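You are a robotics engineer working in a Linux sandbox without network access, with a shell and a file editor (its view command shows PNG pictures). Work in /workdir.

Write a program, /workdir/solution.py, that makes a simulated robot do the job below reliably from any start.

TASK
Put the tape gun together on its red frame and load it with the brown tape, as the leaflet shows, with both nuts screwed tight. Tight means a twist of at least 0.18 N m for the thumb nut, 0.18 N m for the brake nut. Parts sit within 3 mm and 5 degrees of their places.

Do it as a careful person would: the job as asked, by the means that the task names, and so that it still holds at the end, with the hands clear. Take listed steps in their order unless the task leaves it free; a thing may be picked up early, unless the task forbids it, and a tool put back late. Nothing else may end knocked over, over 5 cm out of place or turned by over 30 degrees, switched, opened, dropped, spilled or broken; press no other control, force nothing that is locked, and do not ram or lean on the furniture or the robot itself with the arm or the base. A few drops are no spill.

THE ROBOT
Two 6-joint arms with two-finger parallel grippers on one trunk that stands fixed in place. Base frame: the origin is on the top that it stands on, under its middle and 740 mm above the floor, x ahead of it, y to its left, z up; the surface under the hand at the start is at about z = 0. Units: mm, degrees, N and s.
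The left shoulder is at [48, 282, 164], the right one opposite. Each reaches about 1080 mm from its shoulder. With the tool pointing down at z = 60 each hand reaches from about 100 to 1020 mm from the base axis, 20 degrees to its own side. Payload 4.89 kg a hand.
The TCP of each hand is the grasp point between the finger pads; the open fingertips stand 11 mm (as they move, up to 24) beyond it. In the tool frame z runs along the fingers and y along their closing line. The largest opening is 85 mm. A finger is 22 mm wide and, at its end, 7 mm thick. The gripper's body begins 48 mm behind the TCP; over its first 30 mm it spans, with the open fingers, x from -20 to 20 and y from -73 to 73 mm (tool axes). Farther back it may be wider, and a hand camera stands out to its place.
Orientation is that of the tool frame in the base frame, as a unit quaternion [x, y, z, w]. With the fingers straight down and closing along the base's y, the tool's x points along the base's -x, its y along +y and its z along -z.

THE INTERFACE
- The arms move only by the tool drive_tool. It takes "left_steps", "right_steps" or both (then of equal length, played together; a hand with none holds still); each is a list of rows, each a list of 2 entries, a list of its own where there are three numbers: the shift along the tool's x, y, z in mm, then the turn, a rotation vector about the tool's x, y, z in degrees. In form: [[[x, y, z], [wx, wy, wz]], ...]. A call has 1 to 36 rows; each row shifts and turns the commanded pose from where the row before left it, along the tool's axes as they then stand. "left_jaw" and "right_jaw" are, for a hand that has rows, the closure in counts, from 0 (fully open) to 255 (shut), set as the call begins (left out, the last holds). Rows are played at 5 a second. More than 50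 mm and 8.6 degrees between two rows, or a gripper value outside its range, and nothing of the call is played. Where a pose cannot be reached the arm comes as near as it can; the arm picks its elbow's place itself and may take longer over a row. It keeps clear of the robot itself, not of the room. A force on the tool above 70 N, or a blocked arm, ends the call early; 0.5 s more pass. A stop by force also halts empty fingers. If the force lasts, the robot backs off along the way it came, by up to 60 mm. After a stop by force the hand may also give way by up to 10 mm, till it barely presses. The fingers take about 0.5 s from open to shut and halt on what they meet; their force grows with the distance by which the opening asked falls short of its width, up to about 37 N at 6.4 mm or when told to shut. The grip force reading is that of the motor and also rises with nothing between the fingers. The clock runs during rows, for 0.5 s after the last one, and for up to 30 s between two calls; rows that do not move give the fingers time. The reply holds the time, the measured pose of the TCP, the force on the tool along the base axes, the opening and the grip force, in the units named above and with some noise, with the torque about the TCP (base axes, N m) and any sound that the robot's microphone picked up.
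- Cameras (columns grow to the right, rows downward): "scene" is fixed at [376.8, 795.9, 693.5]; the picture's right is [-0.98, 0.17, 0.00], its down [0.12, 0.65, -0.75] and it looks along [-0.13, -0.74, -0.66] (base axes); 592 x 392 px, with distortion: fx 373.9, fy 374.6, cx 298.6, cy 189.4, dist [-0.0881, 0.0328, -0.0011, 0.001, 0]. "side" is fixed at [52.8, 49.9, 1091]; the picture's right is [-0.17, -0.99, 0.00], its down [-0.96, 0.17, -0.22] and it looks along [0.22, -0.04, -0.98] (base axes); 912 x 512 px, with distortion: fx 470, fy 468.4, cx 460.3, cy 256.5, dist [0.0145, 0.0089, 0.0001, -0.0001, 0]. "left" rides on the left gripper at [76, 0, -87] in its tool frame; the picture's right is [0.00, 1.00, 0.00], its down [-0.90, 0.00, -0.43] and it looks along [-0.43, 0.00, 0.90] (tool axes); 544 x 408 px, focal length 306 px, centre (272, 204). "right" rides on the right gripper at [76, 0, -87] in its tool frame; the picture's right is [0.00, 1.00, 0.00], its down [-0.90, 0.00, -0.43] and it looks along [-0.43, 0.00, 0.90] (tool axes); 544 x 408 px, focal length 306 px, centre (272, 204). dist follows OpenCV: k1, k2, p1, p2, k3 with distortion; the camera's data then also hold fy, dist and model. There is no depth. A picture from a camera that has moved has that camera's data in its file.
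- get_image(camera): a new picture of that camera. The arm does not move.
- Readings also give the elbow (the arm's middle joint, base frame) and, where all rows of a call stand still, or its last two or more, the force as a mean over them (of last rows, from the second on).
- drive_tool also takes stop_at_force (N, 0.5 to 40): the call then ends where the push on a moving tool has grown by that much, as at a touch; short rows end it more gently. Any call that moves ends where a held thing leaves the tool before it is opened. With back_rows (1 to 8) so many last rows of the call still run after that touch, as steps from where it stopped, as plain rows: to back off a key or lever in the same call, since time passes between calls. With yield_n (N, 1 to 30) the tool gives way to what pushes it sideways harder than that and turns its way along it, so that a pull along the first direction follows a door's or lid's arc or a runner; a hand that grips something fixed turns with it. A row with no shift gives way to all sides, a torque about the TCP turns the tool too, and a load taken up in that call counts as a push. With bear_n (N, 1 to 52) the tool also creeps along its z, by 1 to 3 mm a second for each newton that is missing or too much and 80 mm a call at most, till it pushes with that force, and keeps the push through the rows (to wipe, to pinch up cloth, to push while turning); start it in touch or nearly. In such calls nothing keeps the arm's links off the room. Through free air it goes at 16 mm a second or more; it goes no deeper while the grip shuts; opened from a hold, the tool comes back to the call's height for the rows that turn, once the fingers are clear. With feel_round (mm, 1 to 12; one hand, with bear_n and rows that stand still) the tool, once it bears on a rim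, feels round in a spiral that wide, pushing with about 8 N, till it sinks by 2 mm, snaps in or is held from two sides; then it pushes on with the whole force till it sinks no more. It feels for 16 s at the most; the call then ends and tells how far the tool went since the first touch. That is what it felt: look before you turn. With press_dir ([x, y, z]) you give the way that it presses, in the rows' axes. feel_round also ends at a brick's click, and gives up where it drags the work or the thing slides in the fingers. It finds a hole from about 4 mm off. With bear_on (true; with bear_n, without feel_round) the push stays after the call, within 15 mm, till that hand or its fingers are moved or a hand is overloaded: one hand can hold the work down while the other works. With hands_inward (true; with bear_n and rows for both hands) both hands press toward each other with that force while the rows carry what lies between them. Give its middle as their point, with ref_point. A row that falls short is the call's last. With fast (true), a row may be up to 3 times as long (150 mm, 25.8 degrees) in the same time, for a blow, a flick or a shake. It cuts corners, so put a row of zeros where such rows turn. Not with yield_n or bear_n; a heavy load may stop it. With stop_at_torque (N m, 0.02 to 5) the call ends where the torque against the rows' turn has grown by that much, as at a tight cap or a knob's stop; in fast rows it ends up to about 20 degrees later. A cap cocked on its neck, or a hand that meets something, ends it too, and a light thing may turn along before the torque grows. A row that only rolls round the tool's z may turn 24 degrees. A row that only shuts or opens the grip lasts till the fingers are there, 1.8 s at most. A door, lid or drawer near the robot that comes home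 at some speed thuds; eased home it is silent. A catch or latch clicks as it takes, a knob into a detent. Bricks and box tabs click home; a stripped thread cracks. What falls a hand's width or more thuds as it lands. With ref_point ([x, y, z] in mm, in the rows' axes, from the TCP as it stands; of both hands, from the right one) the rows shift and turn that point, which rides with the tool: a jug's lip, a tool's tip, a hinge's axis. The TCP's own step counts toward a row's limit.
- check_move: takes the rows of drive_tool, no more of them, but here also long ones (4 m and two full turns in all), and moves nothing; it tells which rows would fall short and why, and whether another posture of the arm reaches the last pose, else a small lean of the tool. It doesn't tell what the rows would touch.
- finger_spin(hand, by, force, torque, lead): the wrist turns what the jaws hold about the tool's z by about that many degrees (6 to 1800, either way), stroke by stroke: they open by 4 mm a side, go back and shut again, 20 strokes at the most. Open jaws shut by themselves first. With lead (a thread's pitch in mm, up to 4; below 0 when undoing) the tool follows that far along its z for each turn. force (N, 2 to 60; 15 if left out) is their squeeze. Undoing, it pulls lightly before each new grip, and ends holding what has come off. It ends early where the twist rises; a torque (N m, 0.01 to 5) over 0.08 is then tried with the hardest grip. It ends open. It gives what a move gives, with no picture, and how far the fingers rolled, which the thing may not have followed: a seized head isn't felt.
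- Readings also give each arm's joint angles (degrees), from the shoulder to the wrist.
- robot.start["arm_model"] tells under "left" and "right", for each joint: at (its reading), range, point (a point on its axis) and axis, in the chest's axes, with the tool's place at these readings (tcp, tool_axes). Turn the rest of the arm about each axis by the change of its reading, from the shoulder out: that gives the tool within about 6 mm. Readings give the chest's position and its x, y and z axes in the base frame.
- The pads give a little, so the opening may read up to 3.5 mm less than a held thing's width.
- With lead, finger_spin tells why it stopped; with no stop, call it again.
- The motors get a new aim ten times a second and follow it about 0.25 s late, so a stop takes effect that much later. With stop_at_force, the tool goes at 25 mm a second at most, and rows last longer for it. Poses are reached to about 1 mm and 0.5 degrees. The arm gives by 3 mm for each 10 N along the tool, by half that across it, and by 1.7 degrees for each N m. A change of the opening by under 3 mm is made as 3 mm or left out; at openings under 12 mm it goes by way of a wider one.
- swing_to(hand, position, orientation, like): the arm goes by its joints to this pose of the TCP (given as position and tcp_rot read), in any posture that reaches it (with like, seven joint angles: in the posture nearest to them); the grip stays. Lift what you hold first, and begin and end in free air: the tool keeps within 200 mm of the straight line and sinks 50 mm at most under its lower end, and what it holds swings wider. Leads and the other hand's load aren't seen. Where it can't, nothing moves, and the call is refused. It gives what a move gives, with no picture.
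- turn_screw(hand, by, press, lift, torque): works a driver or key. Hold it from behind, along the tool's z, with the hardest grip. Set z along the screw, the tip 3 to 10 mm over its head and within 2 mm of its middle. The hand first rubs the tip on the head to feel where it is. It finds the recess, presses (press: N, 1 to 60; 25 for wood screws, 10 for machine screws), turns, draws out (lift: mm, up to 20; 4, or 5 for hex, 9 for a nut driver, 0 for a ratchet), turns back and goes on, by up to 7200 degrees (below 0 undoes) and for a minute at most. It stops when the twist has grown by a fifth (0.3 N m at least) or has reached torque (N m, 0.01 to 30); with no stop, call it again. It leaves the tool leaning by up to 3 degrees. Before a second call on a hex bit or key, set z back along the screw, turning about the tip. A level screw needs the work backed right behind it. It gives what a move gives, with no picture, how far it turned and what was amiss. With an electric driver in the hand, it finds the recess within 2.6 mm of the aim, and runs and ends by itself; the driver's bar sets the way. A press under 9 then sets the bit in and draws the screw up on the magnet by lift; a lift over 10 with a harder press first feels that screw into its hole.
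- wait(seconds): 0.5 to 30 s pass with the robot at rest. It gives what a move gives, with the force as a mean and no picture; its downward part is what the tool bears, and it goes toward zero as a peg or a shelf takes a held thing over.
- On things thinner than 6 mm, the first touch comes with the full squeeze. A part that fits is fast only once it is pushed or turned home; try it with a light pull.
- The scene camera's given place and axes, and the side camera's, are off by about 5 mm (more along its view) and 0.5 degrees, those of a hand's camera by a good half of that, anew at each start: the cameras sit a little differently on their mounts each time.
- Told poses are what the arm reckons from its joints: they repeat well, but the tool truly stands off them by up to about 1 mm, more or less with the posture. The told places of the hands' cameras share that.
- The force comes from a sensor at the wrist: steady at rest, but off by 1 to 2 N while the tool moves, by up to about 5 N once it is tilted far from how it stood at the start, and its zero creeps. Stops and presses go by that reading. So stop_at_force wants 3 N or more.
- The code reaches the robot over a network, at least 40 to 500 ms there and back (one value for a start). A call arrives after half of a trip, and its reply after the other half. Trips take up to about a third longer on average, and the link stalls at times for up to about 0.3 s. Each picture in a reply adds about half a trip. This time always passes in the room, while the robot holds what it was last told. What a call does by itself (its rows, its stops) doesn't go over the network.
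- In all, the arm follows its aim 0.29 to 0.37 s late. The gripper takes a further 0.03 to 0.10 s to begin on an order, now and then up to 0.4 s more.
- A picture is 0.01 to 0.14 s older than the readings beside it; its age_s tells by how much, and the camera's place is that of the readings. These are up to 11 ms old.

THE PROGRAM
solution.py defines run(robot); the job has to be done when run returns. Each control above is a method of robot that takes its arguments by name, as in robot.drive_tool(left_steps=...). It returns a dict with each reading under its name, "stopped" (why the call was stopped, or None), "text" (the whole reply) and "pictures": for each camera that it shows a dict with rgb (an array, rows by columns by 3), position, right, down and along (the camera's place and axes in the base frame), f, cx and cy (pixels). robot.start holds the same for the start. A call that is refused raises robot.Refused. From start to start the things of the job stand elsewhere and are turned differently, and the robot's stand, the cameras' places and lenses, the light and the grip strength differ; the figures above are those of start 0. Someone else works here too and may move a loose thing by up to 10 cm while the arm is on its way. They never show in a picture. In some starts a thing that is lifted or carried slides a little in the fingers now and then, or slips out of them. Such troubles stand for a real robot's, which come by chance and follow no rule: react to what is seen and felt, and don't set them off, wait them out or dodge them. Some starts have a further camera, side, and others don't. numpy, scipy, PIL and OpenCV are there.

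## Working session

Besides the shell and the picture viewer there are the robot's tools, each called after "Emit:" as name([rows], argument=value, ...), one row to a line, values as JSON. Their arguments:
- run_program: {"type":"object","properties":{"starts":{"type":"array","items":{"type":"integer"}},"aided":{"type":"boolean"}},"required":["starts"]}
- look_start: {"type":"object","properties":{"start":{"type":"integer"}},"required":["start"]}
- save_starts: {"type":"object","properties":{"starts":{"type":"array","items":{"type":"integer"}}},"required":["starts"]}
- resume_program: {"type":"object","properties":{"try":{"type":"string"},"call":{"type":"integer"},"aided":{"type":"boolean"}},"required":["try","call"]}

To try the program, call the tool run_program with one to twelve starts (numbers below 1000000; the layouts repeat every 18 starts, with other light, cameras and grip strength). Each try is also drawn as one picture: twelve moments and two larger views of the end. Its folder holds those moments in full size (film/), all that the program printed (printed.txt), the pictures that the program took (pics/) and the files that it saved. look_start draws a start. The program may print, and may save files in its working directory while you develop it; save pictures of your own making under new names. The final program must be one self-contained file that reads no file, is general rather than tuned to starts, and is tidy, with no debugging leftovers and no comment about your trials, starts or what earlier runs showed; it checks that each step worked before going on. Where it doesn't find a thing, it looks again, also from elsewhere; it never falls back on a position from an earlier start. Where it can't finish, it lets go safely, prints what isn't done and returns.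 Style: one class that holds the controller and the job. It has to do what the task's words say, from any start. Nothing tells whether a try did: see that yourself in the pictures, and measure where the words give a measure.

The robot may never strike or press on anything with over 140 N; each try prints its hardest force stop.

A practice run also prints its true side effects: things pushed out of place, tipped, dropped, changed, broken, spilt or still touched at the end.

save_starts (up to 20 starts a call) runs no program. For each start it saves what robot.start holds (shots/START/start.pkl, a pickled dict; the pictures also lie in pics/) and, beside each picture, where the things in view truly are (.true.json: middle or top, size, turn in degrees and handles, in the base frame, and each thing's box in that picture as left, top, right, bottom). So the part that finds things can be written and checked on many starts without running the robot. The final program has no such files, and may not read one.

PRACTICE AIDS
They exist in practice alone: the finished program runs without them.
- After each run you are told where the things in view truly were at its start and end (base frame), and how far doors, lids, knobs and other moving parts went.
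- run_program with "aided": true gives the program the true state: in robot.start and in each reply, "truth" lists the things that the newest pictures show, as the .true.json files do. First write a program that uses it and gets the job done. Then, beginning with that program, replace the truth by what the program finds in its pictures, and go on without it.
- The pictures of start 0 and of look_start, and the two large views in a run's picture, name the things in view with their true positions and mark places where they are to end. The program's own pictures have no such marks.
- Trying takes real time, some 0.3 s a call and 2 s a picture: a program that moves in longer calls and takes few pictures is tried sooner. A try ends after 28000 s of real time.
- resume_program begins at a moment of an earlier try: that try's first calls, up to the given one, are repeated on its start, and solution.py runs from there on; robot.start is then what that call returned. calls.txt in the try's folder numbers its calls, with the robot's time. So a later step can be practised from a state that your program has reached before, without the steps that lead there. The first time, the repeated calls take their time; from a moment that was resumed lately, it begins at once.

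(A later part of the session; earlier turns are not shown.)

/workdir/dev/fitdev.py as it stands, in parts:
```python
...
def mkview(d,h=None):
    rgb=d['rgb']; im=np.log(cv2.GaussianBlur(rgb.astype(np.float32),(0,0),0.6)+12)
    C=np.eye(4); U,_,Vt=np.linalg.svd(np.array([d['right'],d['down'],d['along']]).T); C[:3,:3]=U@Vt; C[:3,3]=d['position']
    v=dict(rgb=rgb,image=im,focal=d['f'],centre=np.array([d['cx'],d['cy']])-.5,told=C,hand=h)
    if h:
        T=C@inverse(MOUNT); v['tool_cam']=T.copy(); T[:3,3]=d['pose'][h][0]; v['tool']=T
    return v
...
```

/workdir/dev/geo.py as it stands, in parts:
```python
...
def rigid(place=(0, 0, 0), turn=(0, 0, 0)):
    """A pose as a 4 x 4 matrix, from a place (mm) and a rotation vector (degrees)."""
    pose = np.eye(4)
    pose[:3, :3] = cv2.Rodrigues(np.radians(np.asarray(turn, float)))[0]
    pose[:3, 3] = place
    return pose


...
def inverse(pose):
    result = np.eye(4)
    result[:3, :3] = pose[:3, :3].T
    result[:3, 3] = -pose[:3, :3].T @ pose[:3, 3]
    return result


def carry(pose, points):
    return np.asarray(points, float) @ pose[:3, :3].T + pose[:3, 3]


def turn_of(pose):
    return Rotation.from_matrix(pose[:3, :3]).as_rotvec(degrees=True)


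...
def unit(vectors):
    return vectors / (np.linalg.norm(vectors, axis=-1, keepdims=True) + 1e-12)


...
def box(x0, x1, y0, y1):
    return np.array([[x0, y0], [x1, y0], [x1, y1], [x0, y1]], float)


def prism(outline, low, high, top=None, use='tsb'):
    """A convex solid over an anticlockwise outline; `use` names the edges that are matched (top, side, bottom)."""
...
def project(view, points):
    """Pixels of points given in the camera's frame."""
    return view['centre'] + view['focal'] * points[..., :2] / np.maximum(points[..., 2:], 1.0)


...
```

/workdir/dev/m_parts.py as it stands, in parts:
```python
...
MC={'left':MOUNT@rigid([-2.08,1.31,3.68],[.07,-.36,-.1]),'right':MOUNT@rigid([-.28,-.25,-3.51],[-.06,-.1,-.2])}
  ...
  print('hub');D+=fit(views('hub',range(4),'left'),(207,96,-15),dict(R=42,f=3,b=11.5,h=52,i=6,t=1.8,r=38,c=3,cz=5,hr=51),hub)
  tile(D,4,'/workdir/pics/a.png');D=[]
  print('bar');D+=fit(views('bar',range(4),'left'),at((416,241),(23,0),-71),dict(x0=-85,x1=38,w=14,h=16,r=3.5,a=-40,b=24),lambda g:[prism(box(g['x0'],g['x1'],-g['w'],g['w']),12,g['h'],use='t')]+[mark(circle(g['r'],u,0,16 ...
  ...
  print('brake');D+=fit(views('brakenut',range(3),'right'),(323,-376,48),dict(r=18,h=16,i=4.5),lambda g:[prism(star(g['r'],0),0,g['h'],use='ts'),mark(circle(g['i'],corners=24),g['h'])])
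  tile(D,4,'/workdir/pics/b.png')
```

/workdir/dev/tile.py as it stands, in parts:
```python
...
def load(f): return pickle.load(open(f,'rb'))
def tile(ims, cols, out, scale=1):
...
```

Emit:
run_program(starts=[0])

```text
start 0: the program ran to its end; ended at 77 s after 58 calls; force stops 0; side effects: none; picture: runs/006_start0/film.png
truly, at the start (base frame, mm): wiper flap middle [187.0, 236.0, 26.0], turned -56.0 degrees; pressure roller middle [285.0, 187.0, 26.0], turned 101.0 degrees; pistol grip middle [438.0, 417.0, 22.0], turned -104.0 degrees; cheek bar middle [416.0, 241.0, 14.0], turned -71.0 degrees; tape hub middle [207.0, 96.0, 26.0], turned -15.0 degrees; parcel tape middle [340.0, -230.0, 24.0], turned 1.0 degrees; brake disc middle [228.0, -349.0, 5.0], turned -93.0 degrees; thumb nut middle [225.0, -199.0, 8.0], turned -59.0 degrees; brake nut middle [323.0, -376.0, 8.0], turned 48.0 degrees; leaflet middle [578.0, 8.0, 133.0], turned -89.0 degrees; rib rest middle [416.0, 241.0, 6.0], turned 19.0 degrees; tape gun frame middle [381.0, 2.0, 52.0], turned -90.0 degrees
truly, at the end (base frame, mm): wiper flap middle [187.0, 236.0, 26.0], turned -56.0 degrees; pressure roller middle [285.0, 187.0, 26.0], turned 101.0 degrees; pistol grip middle [438.0, 417.0, 22.0], turned -104.0 degrees; cheek bar middle [416.0, 241.0, 14.0], turned -71.0 degrees; tape hub middle [207.0, 96.0, 26.0], turned -15.0 degrees; parcel tape middle [340.0, -230.0, 24.0], turned 1.0 degrees; brake disc middle [228.0, -349.0, 5.0], turned -93.0 degrees; thumb nut middle [225.0, -199.0, 8.0], turned -59.0 degrees; brake nut middle [323.0, -376.0, 8.0], turned 48.0 degrees; rib rest middle [416.0, 241.0, 6.0], turned 19.0 degrees; tape gun frame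 middle [381.0, 2.0, 52.0], turned -90.0 degrees; leaflet middle [578.0, 8.0, 133.0], turned -89.0 degrees
. -300.  330.] err [-0.8  0.2 -0.7] 0.26 F [0.5, 0.3, -0.1] w 85.3 t 2.0 [] [-2.8, -29.3, 0.0, 114.0, 84.9, 89.9, -2.8]
left -> [350. 100. 300.] err [0.1 0.1 0.8] 0.18 F [-0.4, -0.4, 0.0] w 85.3 t 5.3 [] [29.7, -10.8, 0.0, 106.5, 95.7, 89.9, 119.6]
right -> [350.  -88.8 381.3] err [-0.2  -0.5   0.57] 0.19 F [1.3, -1.2, 2.3] w 85.3 t 8.9 [] [-4.3, -29.5, 0.0, 124.2, 85.8, 25.9, -99.8]
0 85.3 0.0 10.4
64 64.5 0.1 13.7
128 42.4 0.1 17.0
160 31.3 0.0 20.4
192 21.3 0.2 23.7
224 10.5 0.1 27.0
255 0.0 26.8 30.4
left -> [350. 100. 300.] err [-0.3 -0.1 -1. ] 0.28 F [-0.3, -0.8, -0.7] w 85.3 t 35.3 [] [29.9, -10.7, 0.0, 106.6, 95.9, 90.2, 30.0]
left -> [350. 100. 300.] err [-0.2  0.1  0.4] 0.38 F [0.0, -0.4, 0.3] w 28.1 t 38.4 [] [29.8, -10.8, 0.0, 106.5, 95.7, 90.1, 29.6]
right -> [ 350. -300.  330.] err [ 1.1  0.5 -0.6] 0.28 F [0.6, 0.2, 0.3] w 85.3 t 43.5 [] [-2.8, -29.1, 0.0, 113.9, 85.1, 89.9, -2.7]
right -> [ 450. -400.  330.] err [ 0.3  0.1 -0.3] 0.11 F [-0.7, 0.0, -0.4] w 85.3 t 45.1 [] [-17.1, -17.1, 0.0, 106.9, 89.8, 90.1, -17.1]
left -> [300. 100. 300.] err [ 0.4 -0.3  0.5] 0.2 F [0.7, -0.4, -0.2] w 28.1 t 48.3 [] [33.6, -15.5, 0.0, 110.0, 94.6, 90.1, -56.2]
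left -> [300. 100. 300.] err [0.1 0.2 0.2] 0.15 F [-0.9, -0.4, 1.4] w 85.3 t 50.9 [] [18.8, -9.9, 0.0, 105.4, 74.5, 67.8, -135.3]
left -> [300. 100. 300.] err [-0.4 -0.2  0.1] 0.3 F [0.1, -1.3, -0.1] w 85.3 t 55.0 [] [33.5, -15.7, 0.0, 110.3, 94.9, 89.8, -56.3]
left -> [300. 200. 400.] err [ 0.3  0.1 -0.4] 0.27 F [-0.5, -0.7, -0.3] w 85.3 t 56.6 [] [17.9, -25.7, 0.0, 101.7, 76.0, 89.7, -72.0]
left -> [300. 200. 400.] err [ 1.1  0.4 -0.4] 0.21 F [-2.1, -1.2, 1.2] w 85.3 t 59.4 [] [-7.7, -6.6, 0.0, 95.6, 29.2, 61.4, -164.3]
left -> [300. 200. 400.] err [-0.6 -0.2  0.3] 0.3 F [-0.4, -1.1, 0.3] w 85.3 t 63.7 [] [18.1, -25.5, 0.0, 101.4, 75.6, 89.8, -72.1]
left -> [200. 150. 300.] err [ 0.2  0.4 -0.2] 0.4 F [0.4, -0.4, 0.7] w 85.3 t 65.3 [] [36.7, -30.9, 0.0, 119.0, 88.1, 90.3, -53.5]
left -> [200. 150. 300.] err [-0.1 -0.5 -0.7] 0.26 F [0.2, -0.1, 0.3] w 85.3 t 67.2 [] [36.4, -31.0, 0.0, 119.2, 88.3, 89.8, -93.5]
left -> [200. 150. 300.] err [0.1 0.4 0.1] 0.23 F [0.2, -1.0, 0.2] w 85.3 t 70.4 [] [36.6, -31.0, 0.0, 119.0, 88.1, 90.2, -53.5]
left -> [350. 200. 300.] err [ 0.3 -0.2 -0.3] 0.47 F [-0.8, -1.5, 0.2] w 85.3 t 73.6 [] [15.4, -21.0, 0.0, 113.7, 92.4, 89.7, 15.1]
right -> [ 450. -350.  300.] err [-0.2 -0.1  0.2] 0.43 F [-0.2, -0.5, -0.7] w 85.3 t 75.7 [] [-5.8, -19.2, 0.0, 115.1, 103.4, 96.0, 38.7]
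```

```bash
cd /workdir; python3 - <<'EOF'
import sys; sys.path.insert(0,'dev')
from fitdev import *
from m_parts import MC
L=lambda k:load(f'runs/006_start0/snap_{k}.pkl')
from scipy.spatial.transform import Rotation as Rot
def planeview(k,axis):
    d=L(k); v=mkview(d,'right'); C=v['tool']@MC['right']; p,q=d['pose']['left']; T=np.eye(4);T[:3,:3]=Rot.from_quat(q).as_matrix();T[:3,3]=p
    ppm=2.6;a,z=np.meshgrid(np.arange(-115*ppm,115*ppm)/ppm,np.arange(-190*ppm,30*ppm)/ppm)
    P=np.stack([a*(axis==0),a*(axis==1),z],-1); m=project(v,carry(inverse(C)@T,P)).astype(np.float32)
    im=cv2.remap(d['rgb'],m,None,cv2.INTER_CUBIC); im=(255*(im/255.)**.5).astype(np.uint8); o=im.copy()
    for g in range(-100,101,20): x=int((g+115)*ppm); cv2.line(o,(x,0),(x,999),(0,255,255)); cv2.putText(im,str(g),(x-8,12),0,.4,(255,255,0))
    for g in range(-180,31,20): x=int((g+190)*ppm); cv2.line(o,(0,x),(999,x),(0,255,255)); cv2.putText(im,str(g),(0,x),0,.4,(255,255,0))
    return cv2.addWeighted(im,.8,o,.2,0)
tile([planeview(k,1) for k in ('g0','g128','g192','g255')]+[planeview(k,0) for k in ('side0','side170')],3,'pics/a.png')
G=lambda k:(255*(L(k)['rgb'][::-1,::-1]/255.)**.6).astype(np.uint8)
tile([G(k) for k in ('mast0','mast1','mast2','corner','own128','own192')],3,'pics/b.png')
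EOF
```

```text
(no output)
```

View /workdir/pics/a.png

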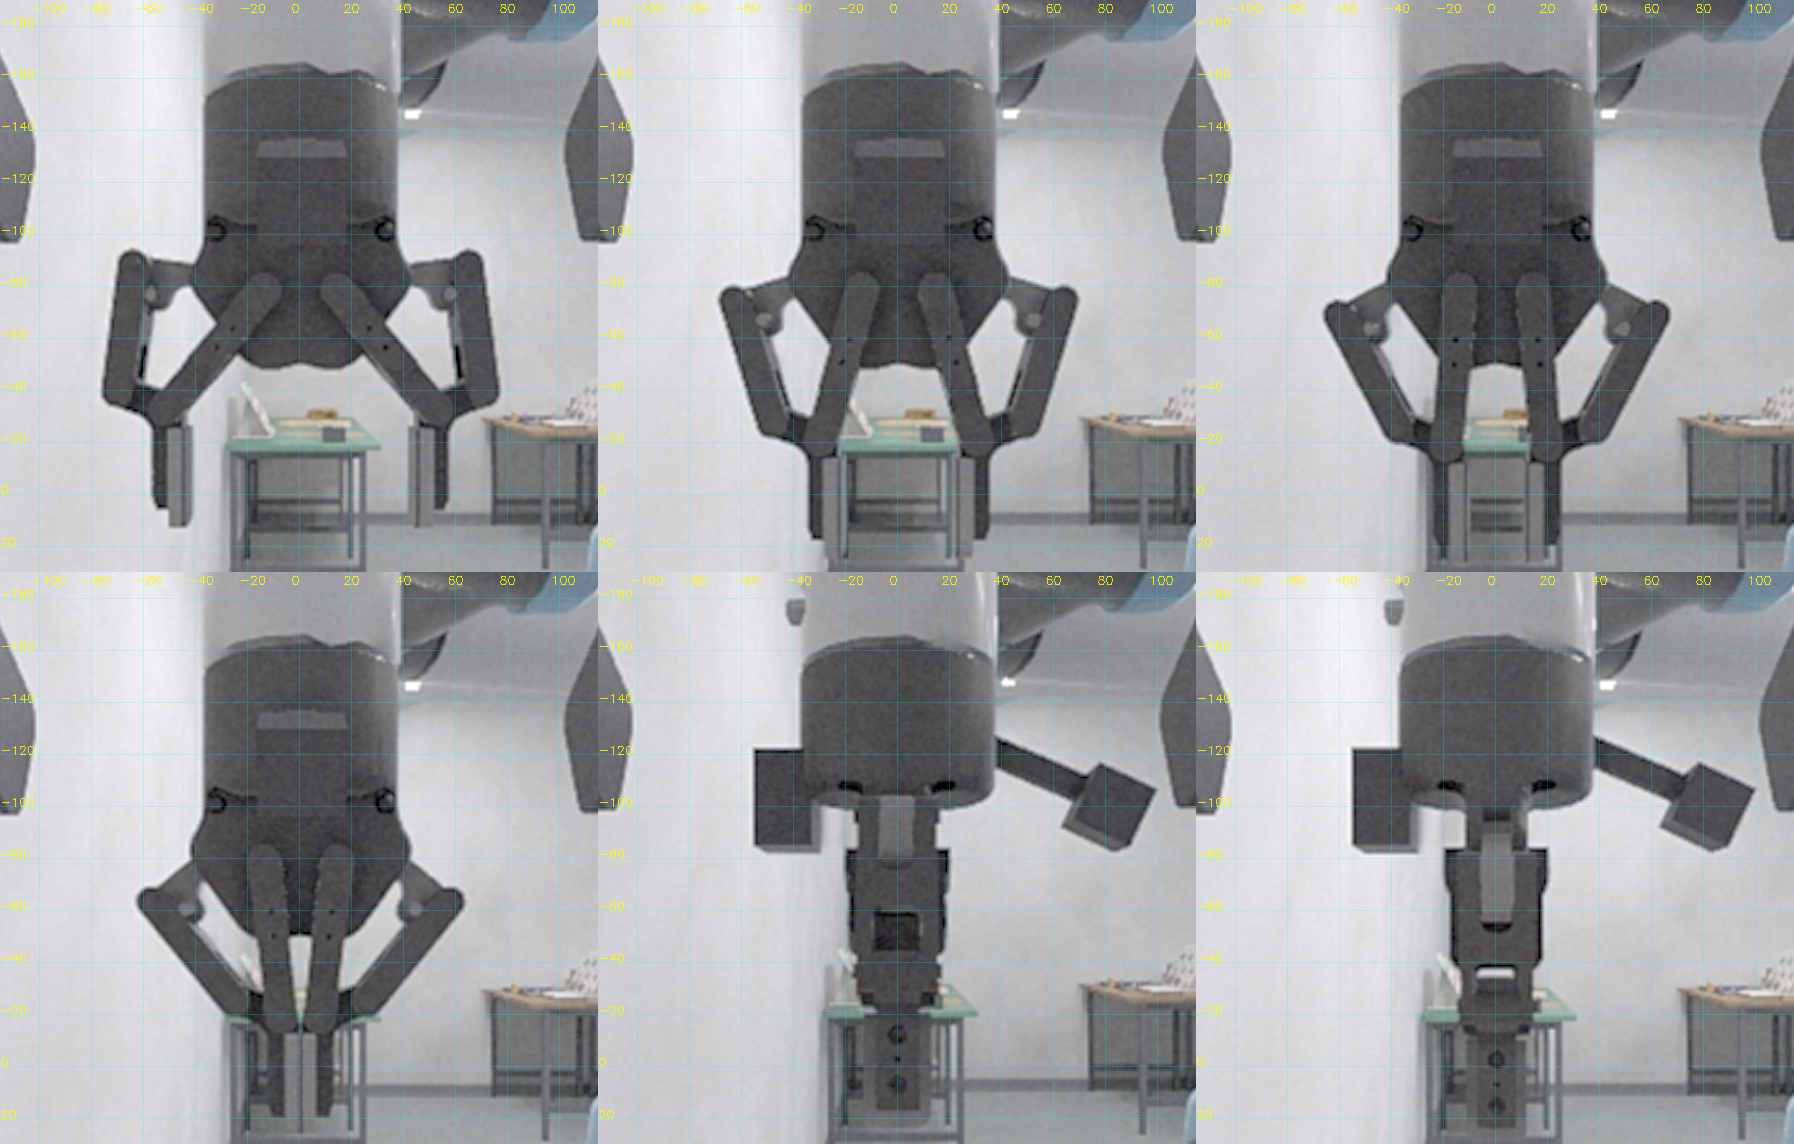

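View /workdir/pics/b.png

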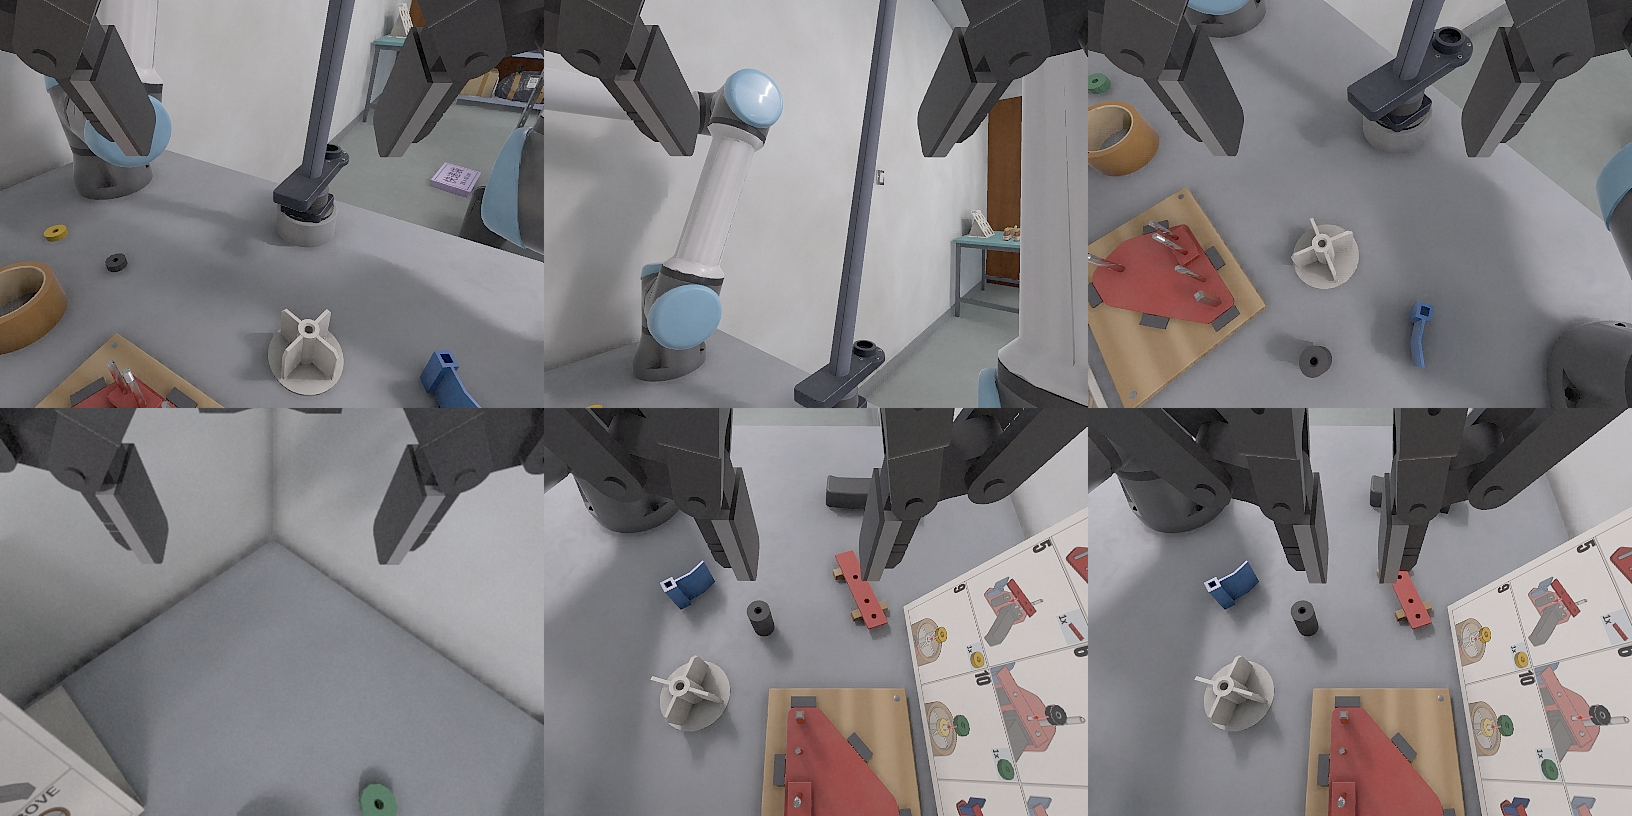

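```bash
cd /workdir; cat > dev/arm.py <<'EOF'


# ---------------------------------------------------------------- the arms' kinematics and bulk

SIDE = {'left': 1, 'right': -1}
OTHER = {'left': 'right', 'right': 'left'}
SHOULDER_Z, UPPER_ARM, FOREARM, WRIST_OFFSET, WRIST_LINK, WRIST_TO_TCP = 164.0, 425.0, 392.0, 134.0, 100.0, 242.0
POINTING_DOWN = np.diag([-1.0, 1.0, -1.0, 1.0])
CAMERA_MOUNT = rigid((76, 0, -86.8), (0, -25.48, 0)) @ rigid(turn=(0, 0, 90))
MAST = np.array([[0, 0, 0, 0, 0, 30, 48], [-50, 0, 92, 38, 0, 92, 30], [0, 0, 100, -150, 0, 820, 24],
                 [-130, -30, 860, -130, 30, 860, 75]], float)


def fingertip(opening):
    """How far the fingertips stand beyond the TCP."""
    return 24 - 61.4 * (1 - np.sqrt(1 - ((opening / 2 - 7.2) / 57.15) ** 2))


def finger_solids(opening):
    """The gripper as it hides things from its own camera, in the tool's frame."""
    half, tip = opening / 2, fingertip(opening)
    solids = [prism(box(-20, 20, -42, 42), -100, -48)]
    for side in (-1, 1):
        def span(x, near, far):
            return box(-x, x, *sorted((side * near, side * far)))
        solids += [prism(span(11.3, half, half + 8), tip - 38, tip), prism(span(9, half + 7, half + 13), tip - 38, tip - 5),
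                   prism(span(20, 4, 74), -90, tip - 36, span(19, half - 1, half + 36))]
    return solids


def hand_balls(opening):
    """The gripper and its camera as balls (x, y, z, radius) in the tool's frame."""
    half, tip = opening / 2, fingertip(opening)
    balls = [(0, 0, -100, 42), (0, 0, -135, 42), (81, 0, -99, 25), (52, 0, -118, 14), (-42, 0, -102, 24)]
    for side in (-1, 1):
        balls += [(0, side * 16, -68, 22)]
        for x in (-8, 8):
            balls += [(x, side * (half + 3.5), tip - 3.5, 3.7), (1.3 * x, side * (half + 10), tip - 45, 10),
                      (x, side * (half + 26), tip - 53, 9), (1.3 * x, side * (57 + half / 5), -66 - half / 2, 11)]
            balls += [(0.75 * x, side * (half + 6.5), tip - back, 6) for back in (11, 20, 29)]
    return np.array(balls)


def tool_poses(base, side, stances):
    """Tool poses of stances: heading and reach from the arm's base, height, roll and pitch of the tool."""
    heading, reach, height, roll, pitch = np.atleast_2d(stances).T
    cos, sin = np.cos(np.radians(heading)), np.sin(np.radians(heading))
    poses = np.tile(np.eye(4), (len(heading), 1, 1))
    poses[:, :3, :3] = Rotation.from_euler('ZY', np.c_[heading + roll, 180 + pitch], degrees=True).as_matrix()
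    poses[:, :3, 3] = np.c_[base[0] + reach * cos + side * WRIST_OFFSET * sin,
                            base[1] + reach * sin - side * WRIST_OFFSET * cos, height]
    return poses


def stance_of(base, side, pose):
    """The stance nearest to a tool pose whose fingers close along a level line."""
    away = pose[:2, 3] - base
    reach = np.sqrt(max(away @ away - WRIST_OFFSET ** 2, 1.0))
    heading = np.degrees(np.arctan2(away[1], away[0]) + side * np.arctan2(WRIST_OFFSET, reach))
    yaw = np.degrees(np.arctan2(-pose[0, 1], pose[1, 1]))
    pitch = np.degrees(np.arctan2(pose[2, 0], -pose[2, 2]))
    return np.array([heading, reach, pose[2, 3], (yaw - heading + 180) % 360 - 180, pitch])


def skeleton(base, side, poses):
    """An arm's links as capsules (start, end, radius) at each tool pose, and the room left in its joints (degrees)."""
    axis = poses[:, :3, 2]
    wrist = poses[:, :3, 3] - WRIST_TO_TCP * axis
    foot, up = np.tile(np.r_[base, 0.0], (len(poses), 1)), np.array([0.0, 0.0, 1.0])
    away = (wrist - foot)[:, :2]
    distance = np.linalg.norm(away, axis=1)
    heading = np.arctan2(away[:, 1], away[:, 0]) + side * np.arcsin(np.minimum(WRIST_OFFSET / distance, 1))
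    out = np.c_[np.cos(heading), np.sin(heading), 0 * heading]
    inward = side * np.cross(out, up)
    link = unit(np.cross(axis, -side * inward))
    knuckle = wrist - WRIST_LINK * link
    shoulder = foot + SHOULDER_Z * up
    ahead, above = ((knuckle - shoulder) * out).sum(1), knuckle[:, 2] - SHOULDER_Z
    bend = np.arccos(np.clip((ahead ** 2 + above ** 2 - UPPER_ARM ** 2 - FOREARM ** 2) / (2 * UPPER_ARM * FOREARM), -1, 1))
    lean = np.arctan2(ahead, above) - np.arctan2(FOREARM * np.sin(bend), UPPER_ARM + FOREARM * np.cos(bend))
    elbow = shoulder + UPPER_ARM * (np.sin(lean)[:, None] * out + np.cos(lean)[:, None] * up)
    roll = np.arctan2((np.cross(link, poses[:, :3, 0]) * axis).sum(1), -(link * poses[:, :3, 0]).sum(1))
    room = np.min([172 - np.degrees(np.abs(roll)), np.degrees(bend) - 16, 160 - np.degrees(bend), distance - 160,
                   55 - np.degrees(np.abs(np.arcsin((axis * inward).sum(1))))], 0)
    links = [(foot, shoulder, 66), (shoulder, shoulder + 150 * inward, 62),
             (shoulder + 138 * inward, elbow + 138 * inward, 52), (elbow + 150 * inward, elbow + 10 * inward, 62),
             (elbow + 7 * inward, knuckle - 127 * inward, 42), (knuckle - 137 * inward, knuckle, 42),
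             (knuckle - 12 * link, wrist, 42), (wrist - 12 * axis, wrist + 100 * axis, 42)]
    return np.stack([np.c_[a, b, np.full(len(poses), r)] for a, b, r in links], 1), room


def arm_balls(links, poses, hand):
    """Balls that fill the links from the shoulder outward, followed by the hand's balls."""
    balls = []
    for link, count in zip(links.transpose(1, 0, 2)[1:], (3, 8, 3, 9, 4, 3, 4)):
        share = np.linspace(0, 1, count)[None, :, None]
        centres = link[:, None, :3] * (1 - share) + link[:, None, 3:6] * share
        balls.append(np.concatenate([centres, np.broadcast_to(link[:, None, 6:], (len(poses), count, 1))], 2))
    centres = hand[:, :3] @ poses[:, :3, :3].transpose(0, 2, 1) + poses[:, None, :3, 3]
    balls.append(np.concatenate([centres, np.broadcast_to(hand[:, 3:], (len(poses), len(hand), 1))], 2))
    return np.concatenate(balls, 1)


def capsule_gaps(balls, capsules):
    """Gaps between balls (poses, n, 4) and capsules (poses or 1, m, 7), as (poses, n, m)."""
    start, span = capsules[:, None, :, :3], (capsules[..., 3:6] - capsules[..., :3])[:, None]
    offset = balls[:, :, None, :3] - start
    share = np.clip((offset * span).sum(-1) / ((span * span).sum(-1) + 1e-9), 0, 1)
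    return np.linalg.norm(offset - share[..., None] * span, axis=-1) - balls[:, :, None, 3] - capsules[:, None, :, 6]
EOF
cat > dev/e5.py <<'EOF'
import pickle
class X:
    def __init__(s,robot):
        s.r=robot; s.last=robot.start; s.base={h:np.array(robot.start['arm_model'][h]['point'][0][:2]) for h in SIDE}
        s.aim={h:s.pose(h) for h in SIDE}
    def pose(s,h):
        T=np.eye(4); T[:3,:3]=Rotation.from_quat(s.last[h+'_tcp_rot']).as_matrix(); T[:3,3]=s.last[h+'_position']; return T
    def rows(s,a,poses):
        out=[]
        for p in poses:
            d=inverse(a)@p; out.append([d[:3,3].tolist(),turn_of(d).tolist()]); a=p
        return out
    def line(s,h,a,b,k=1):
        n=int(np.ceil(max(np.hypot(np.radians(b[0]-a[0])*(max(a[1],b[1])+60),np.linalg.norm((b-a)[1:3]))/42,(abs(b[0]-a[0]+b[3]-a[3])+abs(b[4]-a[4]))/7.5,abs(b[0]-a[0])/7.5,1)/k))
        return tool_poses(s.base[h],SIDE[h],a+np.linspace(0,1,n+1)[1:,None]*(b-a))
    def go(s,h,st):
        P=s.line(h,stance_of(s.base[h],SIDE[h],s.aim[h]),np.array(st,float)); rows=s.rows(s.aim[h],P)+[[[0,0,0],[0,0,0]]]
        while rows:
            s.last=s.r.drive_tool(**{h+'_steps':rows[:36]}); rows=rows[36:]
        s.aim[h]=P[-1]; e=s.pose(h)@inverse(P[-1]); L,room=skeleton(s.base[h],SIDE[h],s.pose(h)[None])
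        print(h,st,'err',s.pose(h)[:3,3]-P[-1][:3,3],turn_of(e),s.last['stopped'],s.last[h+'_joint angles'],s.last[h+'_elbow'],L[0,2,3:6],room)
def run(robot):
    np.set_printoptions(precision=2,suppress=True,linewidth=170)
    x=X(robot); rng=np.random.default_rng(0); data=[]
    x.go('right',[0,330,450,0,0]); x.go('left',[0,330,450,0,0])
    for k in range(10): x.go('left',[-20,400,300-k*10,0,0])
    H=hand_balls(85)
    for park in ([0,330,450,0,0],[0,200,680,0,0],[75,200,680,0,0]):
        x.go('right',park); x.go('left',[-20,400,300,0,0])
        Lr,_=skeleton(x.base['right'],-1,x.pose('right')[None]); Br=arm_balls(Lr,x.pose('right')[None],H)[0,34:]
        caps=np.r_[Lr[0],np.c_[Br[:,:3],Br]]
        S=rng.uniform([-110,100,20,-165,0],[30,800,200,165,0],(20000,5)); S[::3,4]=rng.uniform(-25,25,len(S[::3]))
        G=[];
        for i in range(0,len(S),1000):
            P=tool_poses(x.base['left'],1,S[i:i+1000]); L,room=skeleton(x.base['left'],1,P); B=arm_balls(L,P,H)
            G.append(np.c_[capsule_gaps(B[:,27:],L[:,:3]).min((1,2)),capsule_gaps(B,MAST[None]).min((1,2)),capsule_gaps(B,caps[None]).min((1,2)),room,P[:,0,3]])
        G=np.concatenate(G)
        for c in ((0,1,2) if park[2]==450 else (2,)):
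            oth=np.delete(G[:,:3],c,1).min(1)
            idx=np.flatnonzero((G[:,c]>-15)&(G[:,c]<45)&(oth>50)&(G[:,3]>0)&(G[:,4]>30))[:110]
            for i in idx:
                a=stance_of(x.base['left'],1,x.aim['left']); hi=S[i].copy(); hi[2]=max(hi[2],60); 
                if c==0: hi[1]+=100
                elif c==1: hi[0]+=15 if S[i,0]>-75 else 0; hi[2]+=60
                else: hi[1]-=90; hi[0]+=6
                P=np.r_[x.line('left',a,hi,3),x.line('left',hi,S[i],3)]
                t=robot.check_move(left_steps=x.rows(x.aim['left'],P))['text']
                data.append((park,c,S[i],P,G[i],t,caps))
    pickle.dump(data,open('cm.pkl','wb'))
EOF
cat dev/geo.py dev/arm.py dev/e5.py > solution.py; python3 - <<'EOF'
exec(open('/workdir/solution.py').read())
print(CAMERA_MOUNT.round(3))
b=np.array([60,420.]);T=POINTING_DOWN.copy();T[:3,3]=[558.4,243.5,338.9];s=stance_of(b,1,T);print(s,tool_poses(b,1,s).round(2)); print(skeleton(b,1,T[None]))
s=np.array([10,400,100,40,20.]);T=tool_poses(b,1,s);print(stance_of(b,1,T[0]),T[0].round(2),skeleton(b,1,T)[1])
EOF
```

```text
[[  0.     -0.903  -0.43   76.   ]
 [  1.      0.      0.      0.   ]
 [  0.     -0.43    0.903 -86.8  ]
 [  0.      0.      0.      1.   ]]
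[ -4.81971151 511.46731078 338.9          4.81971151   0.        ] [[[ -1.   -0.    0.  558.4]
  [ -0.    1.    0.  243.5]
  [ -0.    0.   -1.  338.9]
  [  0.    0.    0.    1. ]]]
(array([[[ 60.        , 420.        ,   0.        ,  60.        ,
         420.        , 164.        ,  66.        ],
        [ 60.        , 420.        , 164.        ,  47.39690062,
         270.53039812, 164.        ,  62.        ],
        [ 48.40514857, 282.48796627, 164.        ,  67.87802173,
         280.84603672, 588.55048142,  52.        ],
        [ 66.86977378, 268.88846857, 588.55048142,  78.63266654,
         408.39343033, 588.55048142,  62.        ],
        [ 78.88472852, 411.38282237, 588.55048142, 469.42422289,
         378.45299585, 580.9       ,  42.        ],
        [470.26442952, 388.41763597, 580.9       , 458.75359875,
         251.90206625, 580.9       ,  42.        ],
        [446.7960306 , 252.9103142 , 580.9       , 558.4       ,
         243.5       , 580.9       ,  42.        ],
        [558.4       , 243.5       , 592.9       , 558.4       ,
         243.5       , 480.9       ,  42.        ]]]), array([55.]))
[ 10. 400. 100.  40.  20.] [[-6.0000e-01 -7.7000e-01 -2.2000e-01  4.7719e+02]
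 [-7.2000e-01  6.4000e-01 -2.6000e-01  3.5750e+02]
 [ 3.4000e-01  0.0000e+00 -9.4000e-01  1.0000e+02]
 [ 0.0000e+00  0.0000e+00  0.0000e+00  1.0000e+00]] [39.11349389]
```

Emit:
run_program(starts=[0], aided=true)

```text
start 0: the program ran to its end; ended at 139 s after 568 calls; force stops 0; side effects: none; picture: runs/007_start0/film.png
truly, at the start (base frame, mm): wiper flap middle [187.0, 236.0, 26.0], turned -56.0 degrees; pressure roller middle [285.0, 187.0, 26.0], turned 101.0 degrees; pistol grip middle [438.0, 417.0, 22.0], turned -104.0 degrees; cheek bar middle [416.0, 241.0, 14.0], turned -71.0 degrees; tape hub middle [207.0, 96.0, 26.0], turned -15.0 degrees; parcel tape middle [340.0, -230.0, 24.0], turned 1.0 degrees; brake disc middle [228.0, -349.0, 5.0], turned -93.0 degrees; thumb nut middle [225.0, -199.0, 8.0], turned -59.0 degrees; brake nut middle [323.0, -376.0, 8.0], turned 48.0 degrees; leaflet middle [578.0, 8.0, 133.0], turned -89.0 degrees; rib rest middle [416.0, 241.0, 6.0], turned 19.0 degrees; tape gun frame middle [381.0, 2.0, 52.0], turned -90.0 degrees
truly, at the end (base frame, mm): wiper flap middle [187.0, 236.0, 26.0], turned -56.0 degrees; pressure roller middle [285.0, 187.0, 26.0], turned 101.0 degrees; pistol grip middle [438.0, 417.0, 22.0], turned -104.0 degrees; cheek bar middle [416.0, 241.0, 14.0], turned -71.0 degrees; tape hub middle [207.0, 96.0, 26.0], turned -15.0 degrees; parcel tape middle [340.0, -230.0, 24.0], turned 1.0 degrees; brake disc middle [228.0, -349.0, 5.0], turned -93.0 degrees; thumb nut middle [225.0, -199.0, 8.0], turned -59.0 degrees; brake nut middle [323.0, -376.0, 8.0], turned 48.0 degrees; rib rest middle [416.0, 241.0, 6.0], turned 19.0 degrees; leaflet middle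 [578.0, 8.0, 133.0], turned -89.0 degrees; tape gun frame middle [381.0, 2.0, 52.0], turned -90.0 degrees
None [19.8, -12.2, 0.0, 109.2, 97.0, 89.8, -0.2] [-26.9, 444.0, 579.0] [-71.19 320.66 579.44] [50.85]
left [-20, 400, 280, 0, 0] err [-0.35  0.23  0.  ] [-0.23  0.04 -0.15] None [19.8, -12.0, 0.0, 110.5, 98.6, 89.8, -0.2] [-26.0, 444.0, 580.0] [-70.24 320.3  579.65] [49.49]
left [-20, 400, 270, 0, 0] err [-0.05  0.13 -0.2 ] [-0.23  0.04 -0.15] None [19.8, -11.8, 0.0, 111.8, 100.1, 89.8, -0.2] [-23.9, 442.9, 579.8] [-68.31 319.6  580.08] [48.2]
left [-20, 400, 260, 0, 0] err [-0.25  0.13  0.2 ] [-0.23  0.04 -0.15] None [19.8, -11.5, 0.0, 113.1, 101.6, 89.8, -0.2] [-21.9, 442.1, 579.9] [-66.7  319.04 580.44] [46.96]
left [-20, 400, 250, 0, 0] err [-0.25  0.13 -0.3 ] [-0.23  0.04 -0.15] None [19.8, -11.2, 0.0, 114.3, 103.2, 89.8, -0.2] [-19.9, 441.2, 581.0] [-64.44 318.22 580.92] [45.64]
left [-20, 400, 240, 0, 0] err [0.05 0.13 0.  ] [-0.23  0.04 -0.15] None [19.9, -10.8, 0.0, 115.5, 104.8, 89.8, -0.2] [-17.2, 441.0, 580.9] [-61.79 317.24 581.46] [44.49]
left [-20, 400, 230, 0, 0] err [ 0.15 -0.07 -0.6 ] [-0.23  0.04 -0.15] None [19.9, -10.4, 0.0, 116.8, 106.4, 89.8, -0.2] [-14.0, 439.0, 582.1] [-58.69 316.15 582.09] [43.24]
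left [-20, 400, 220, 0, 0] err [-0.05  0.13  0.3 ] [-0.23  0.04 -0.15] None [19.9, -10.0, 0.0, 117.9, 108.0, 89.8, -0.2] [-12.0, 437.9, 583.1] [-56.16 315.21 582.56] [42.14]
left [-20, 400, 210, 0, 0] err [ 0.15  0.13 -0.3 ] [-0.23  0.04 -0.15] None [19.9, -9.4, 0.0, 119.0, 109.7, 89.8, -0.2] [-8.1, 437.0, 583.0] [-52.38 313.84 583.25] [40.94]
right [0, 330, 450, 0, 0] err [-0.1  0.1  0. ] [0. 0. 0.] None [0.0, -19.3, 0.0, 90.4, 71.1, 90.0, 0.0] [-81.0, -412.8, 564.8] [ -80.95 -282.04  564.96] [55.]
left [-20, 400, 300, 0, 0] err [ 0.05  0.23 -0.7 ] [-0.23  0.04 -0.15] None [19.9, -12.3, 0.0, 107.9, 95.6, 89.8, -0.2] [-28.0, 444.0, 578.8] [-72.18 320.97 579.2 ] [52.11]
right [0, 200, 680, 0, 0] err [-0.7  0.3  0. ] [0. 0. 0.] None [0.1, -12.3, 0.0, 41.4, 29.1, 90.0, 0.1] [-31.2, -413.0, 578.9] [ -30.87 -282.14  579.22] [25.34]
left [-20, 400, 300, 0, 0] err [ 0.15  0.13 -0.7 ] [-0.23  0.04 -0.15] None [19.9, -12.3, 0.0, 107.9, 95.6, 89.8, -0.2] [-28.0, 444.0, 578.8] [-72.05 320.94 579.23] [52.13]
right [75, 200, 680, 0, 0] err [-0.03  0.03  0.4 ] [ 0.25  0.05 -0.21] None [74.9, -12.3, 0.0, 41.3, 29.2, 89.9, 0.1] [29.9, -506.0, 579.0] [ -97.02 -472.04  579.1 ] [25.38]
left [-20, 400, 300, 0, 0] err [ 0.15  0.13 -0.7 ] [-0.23  0.04 -0.15] None [19.9, -12.3, 0.0, 107.9, 95.6, 89.8, -0.2] [-28.0, 444.0, 578.8] [-72.05 320.94 579.23] [52.13]
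```

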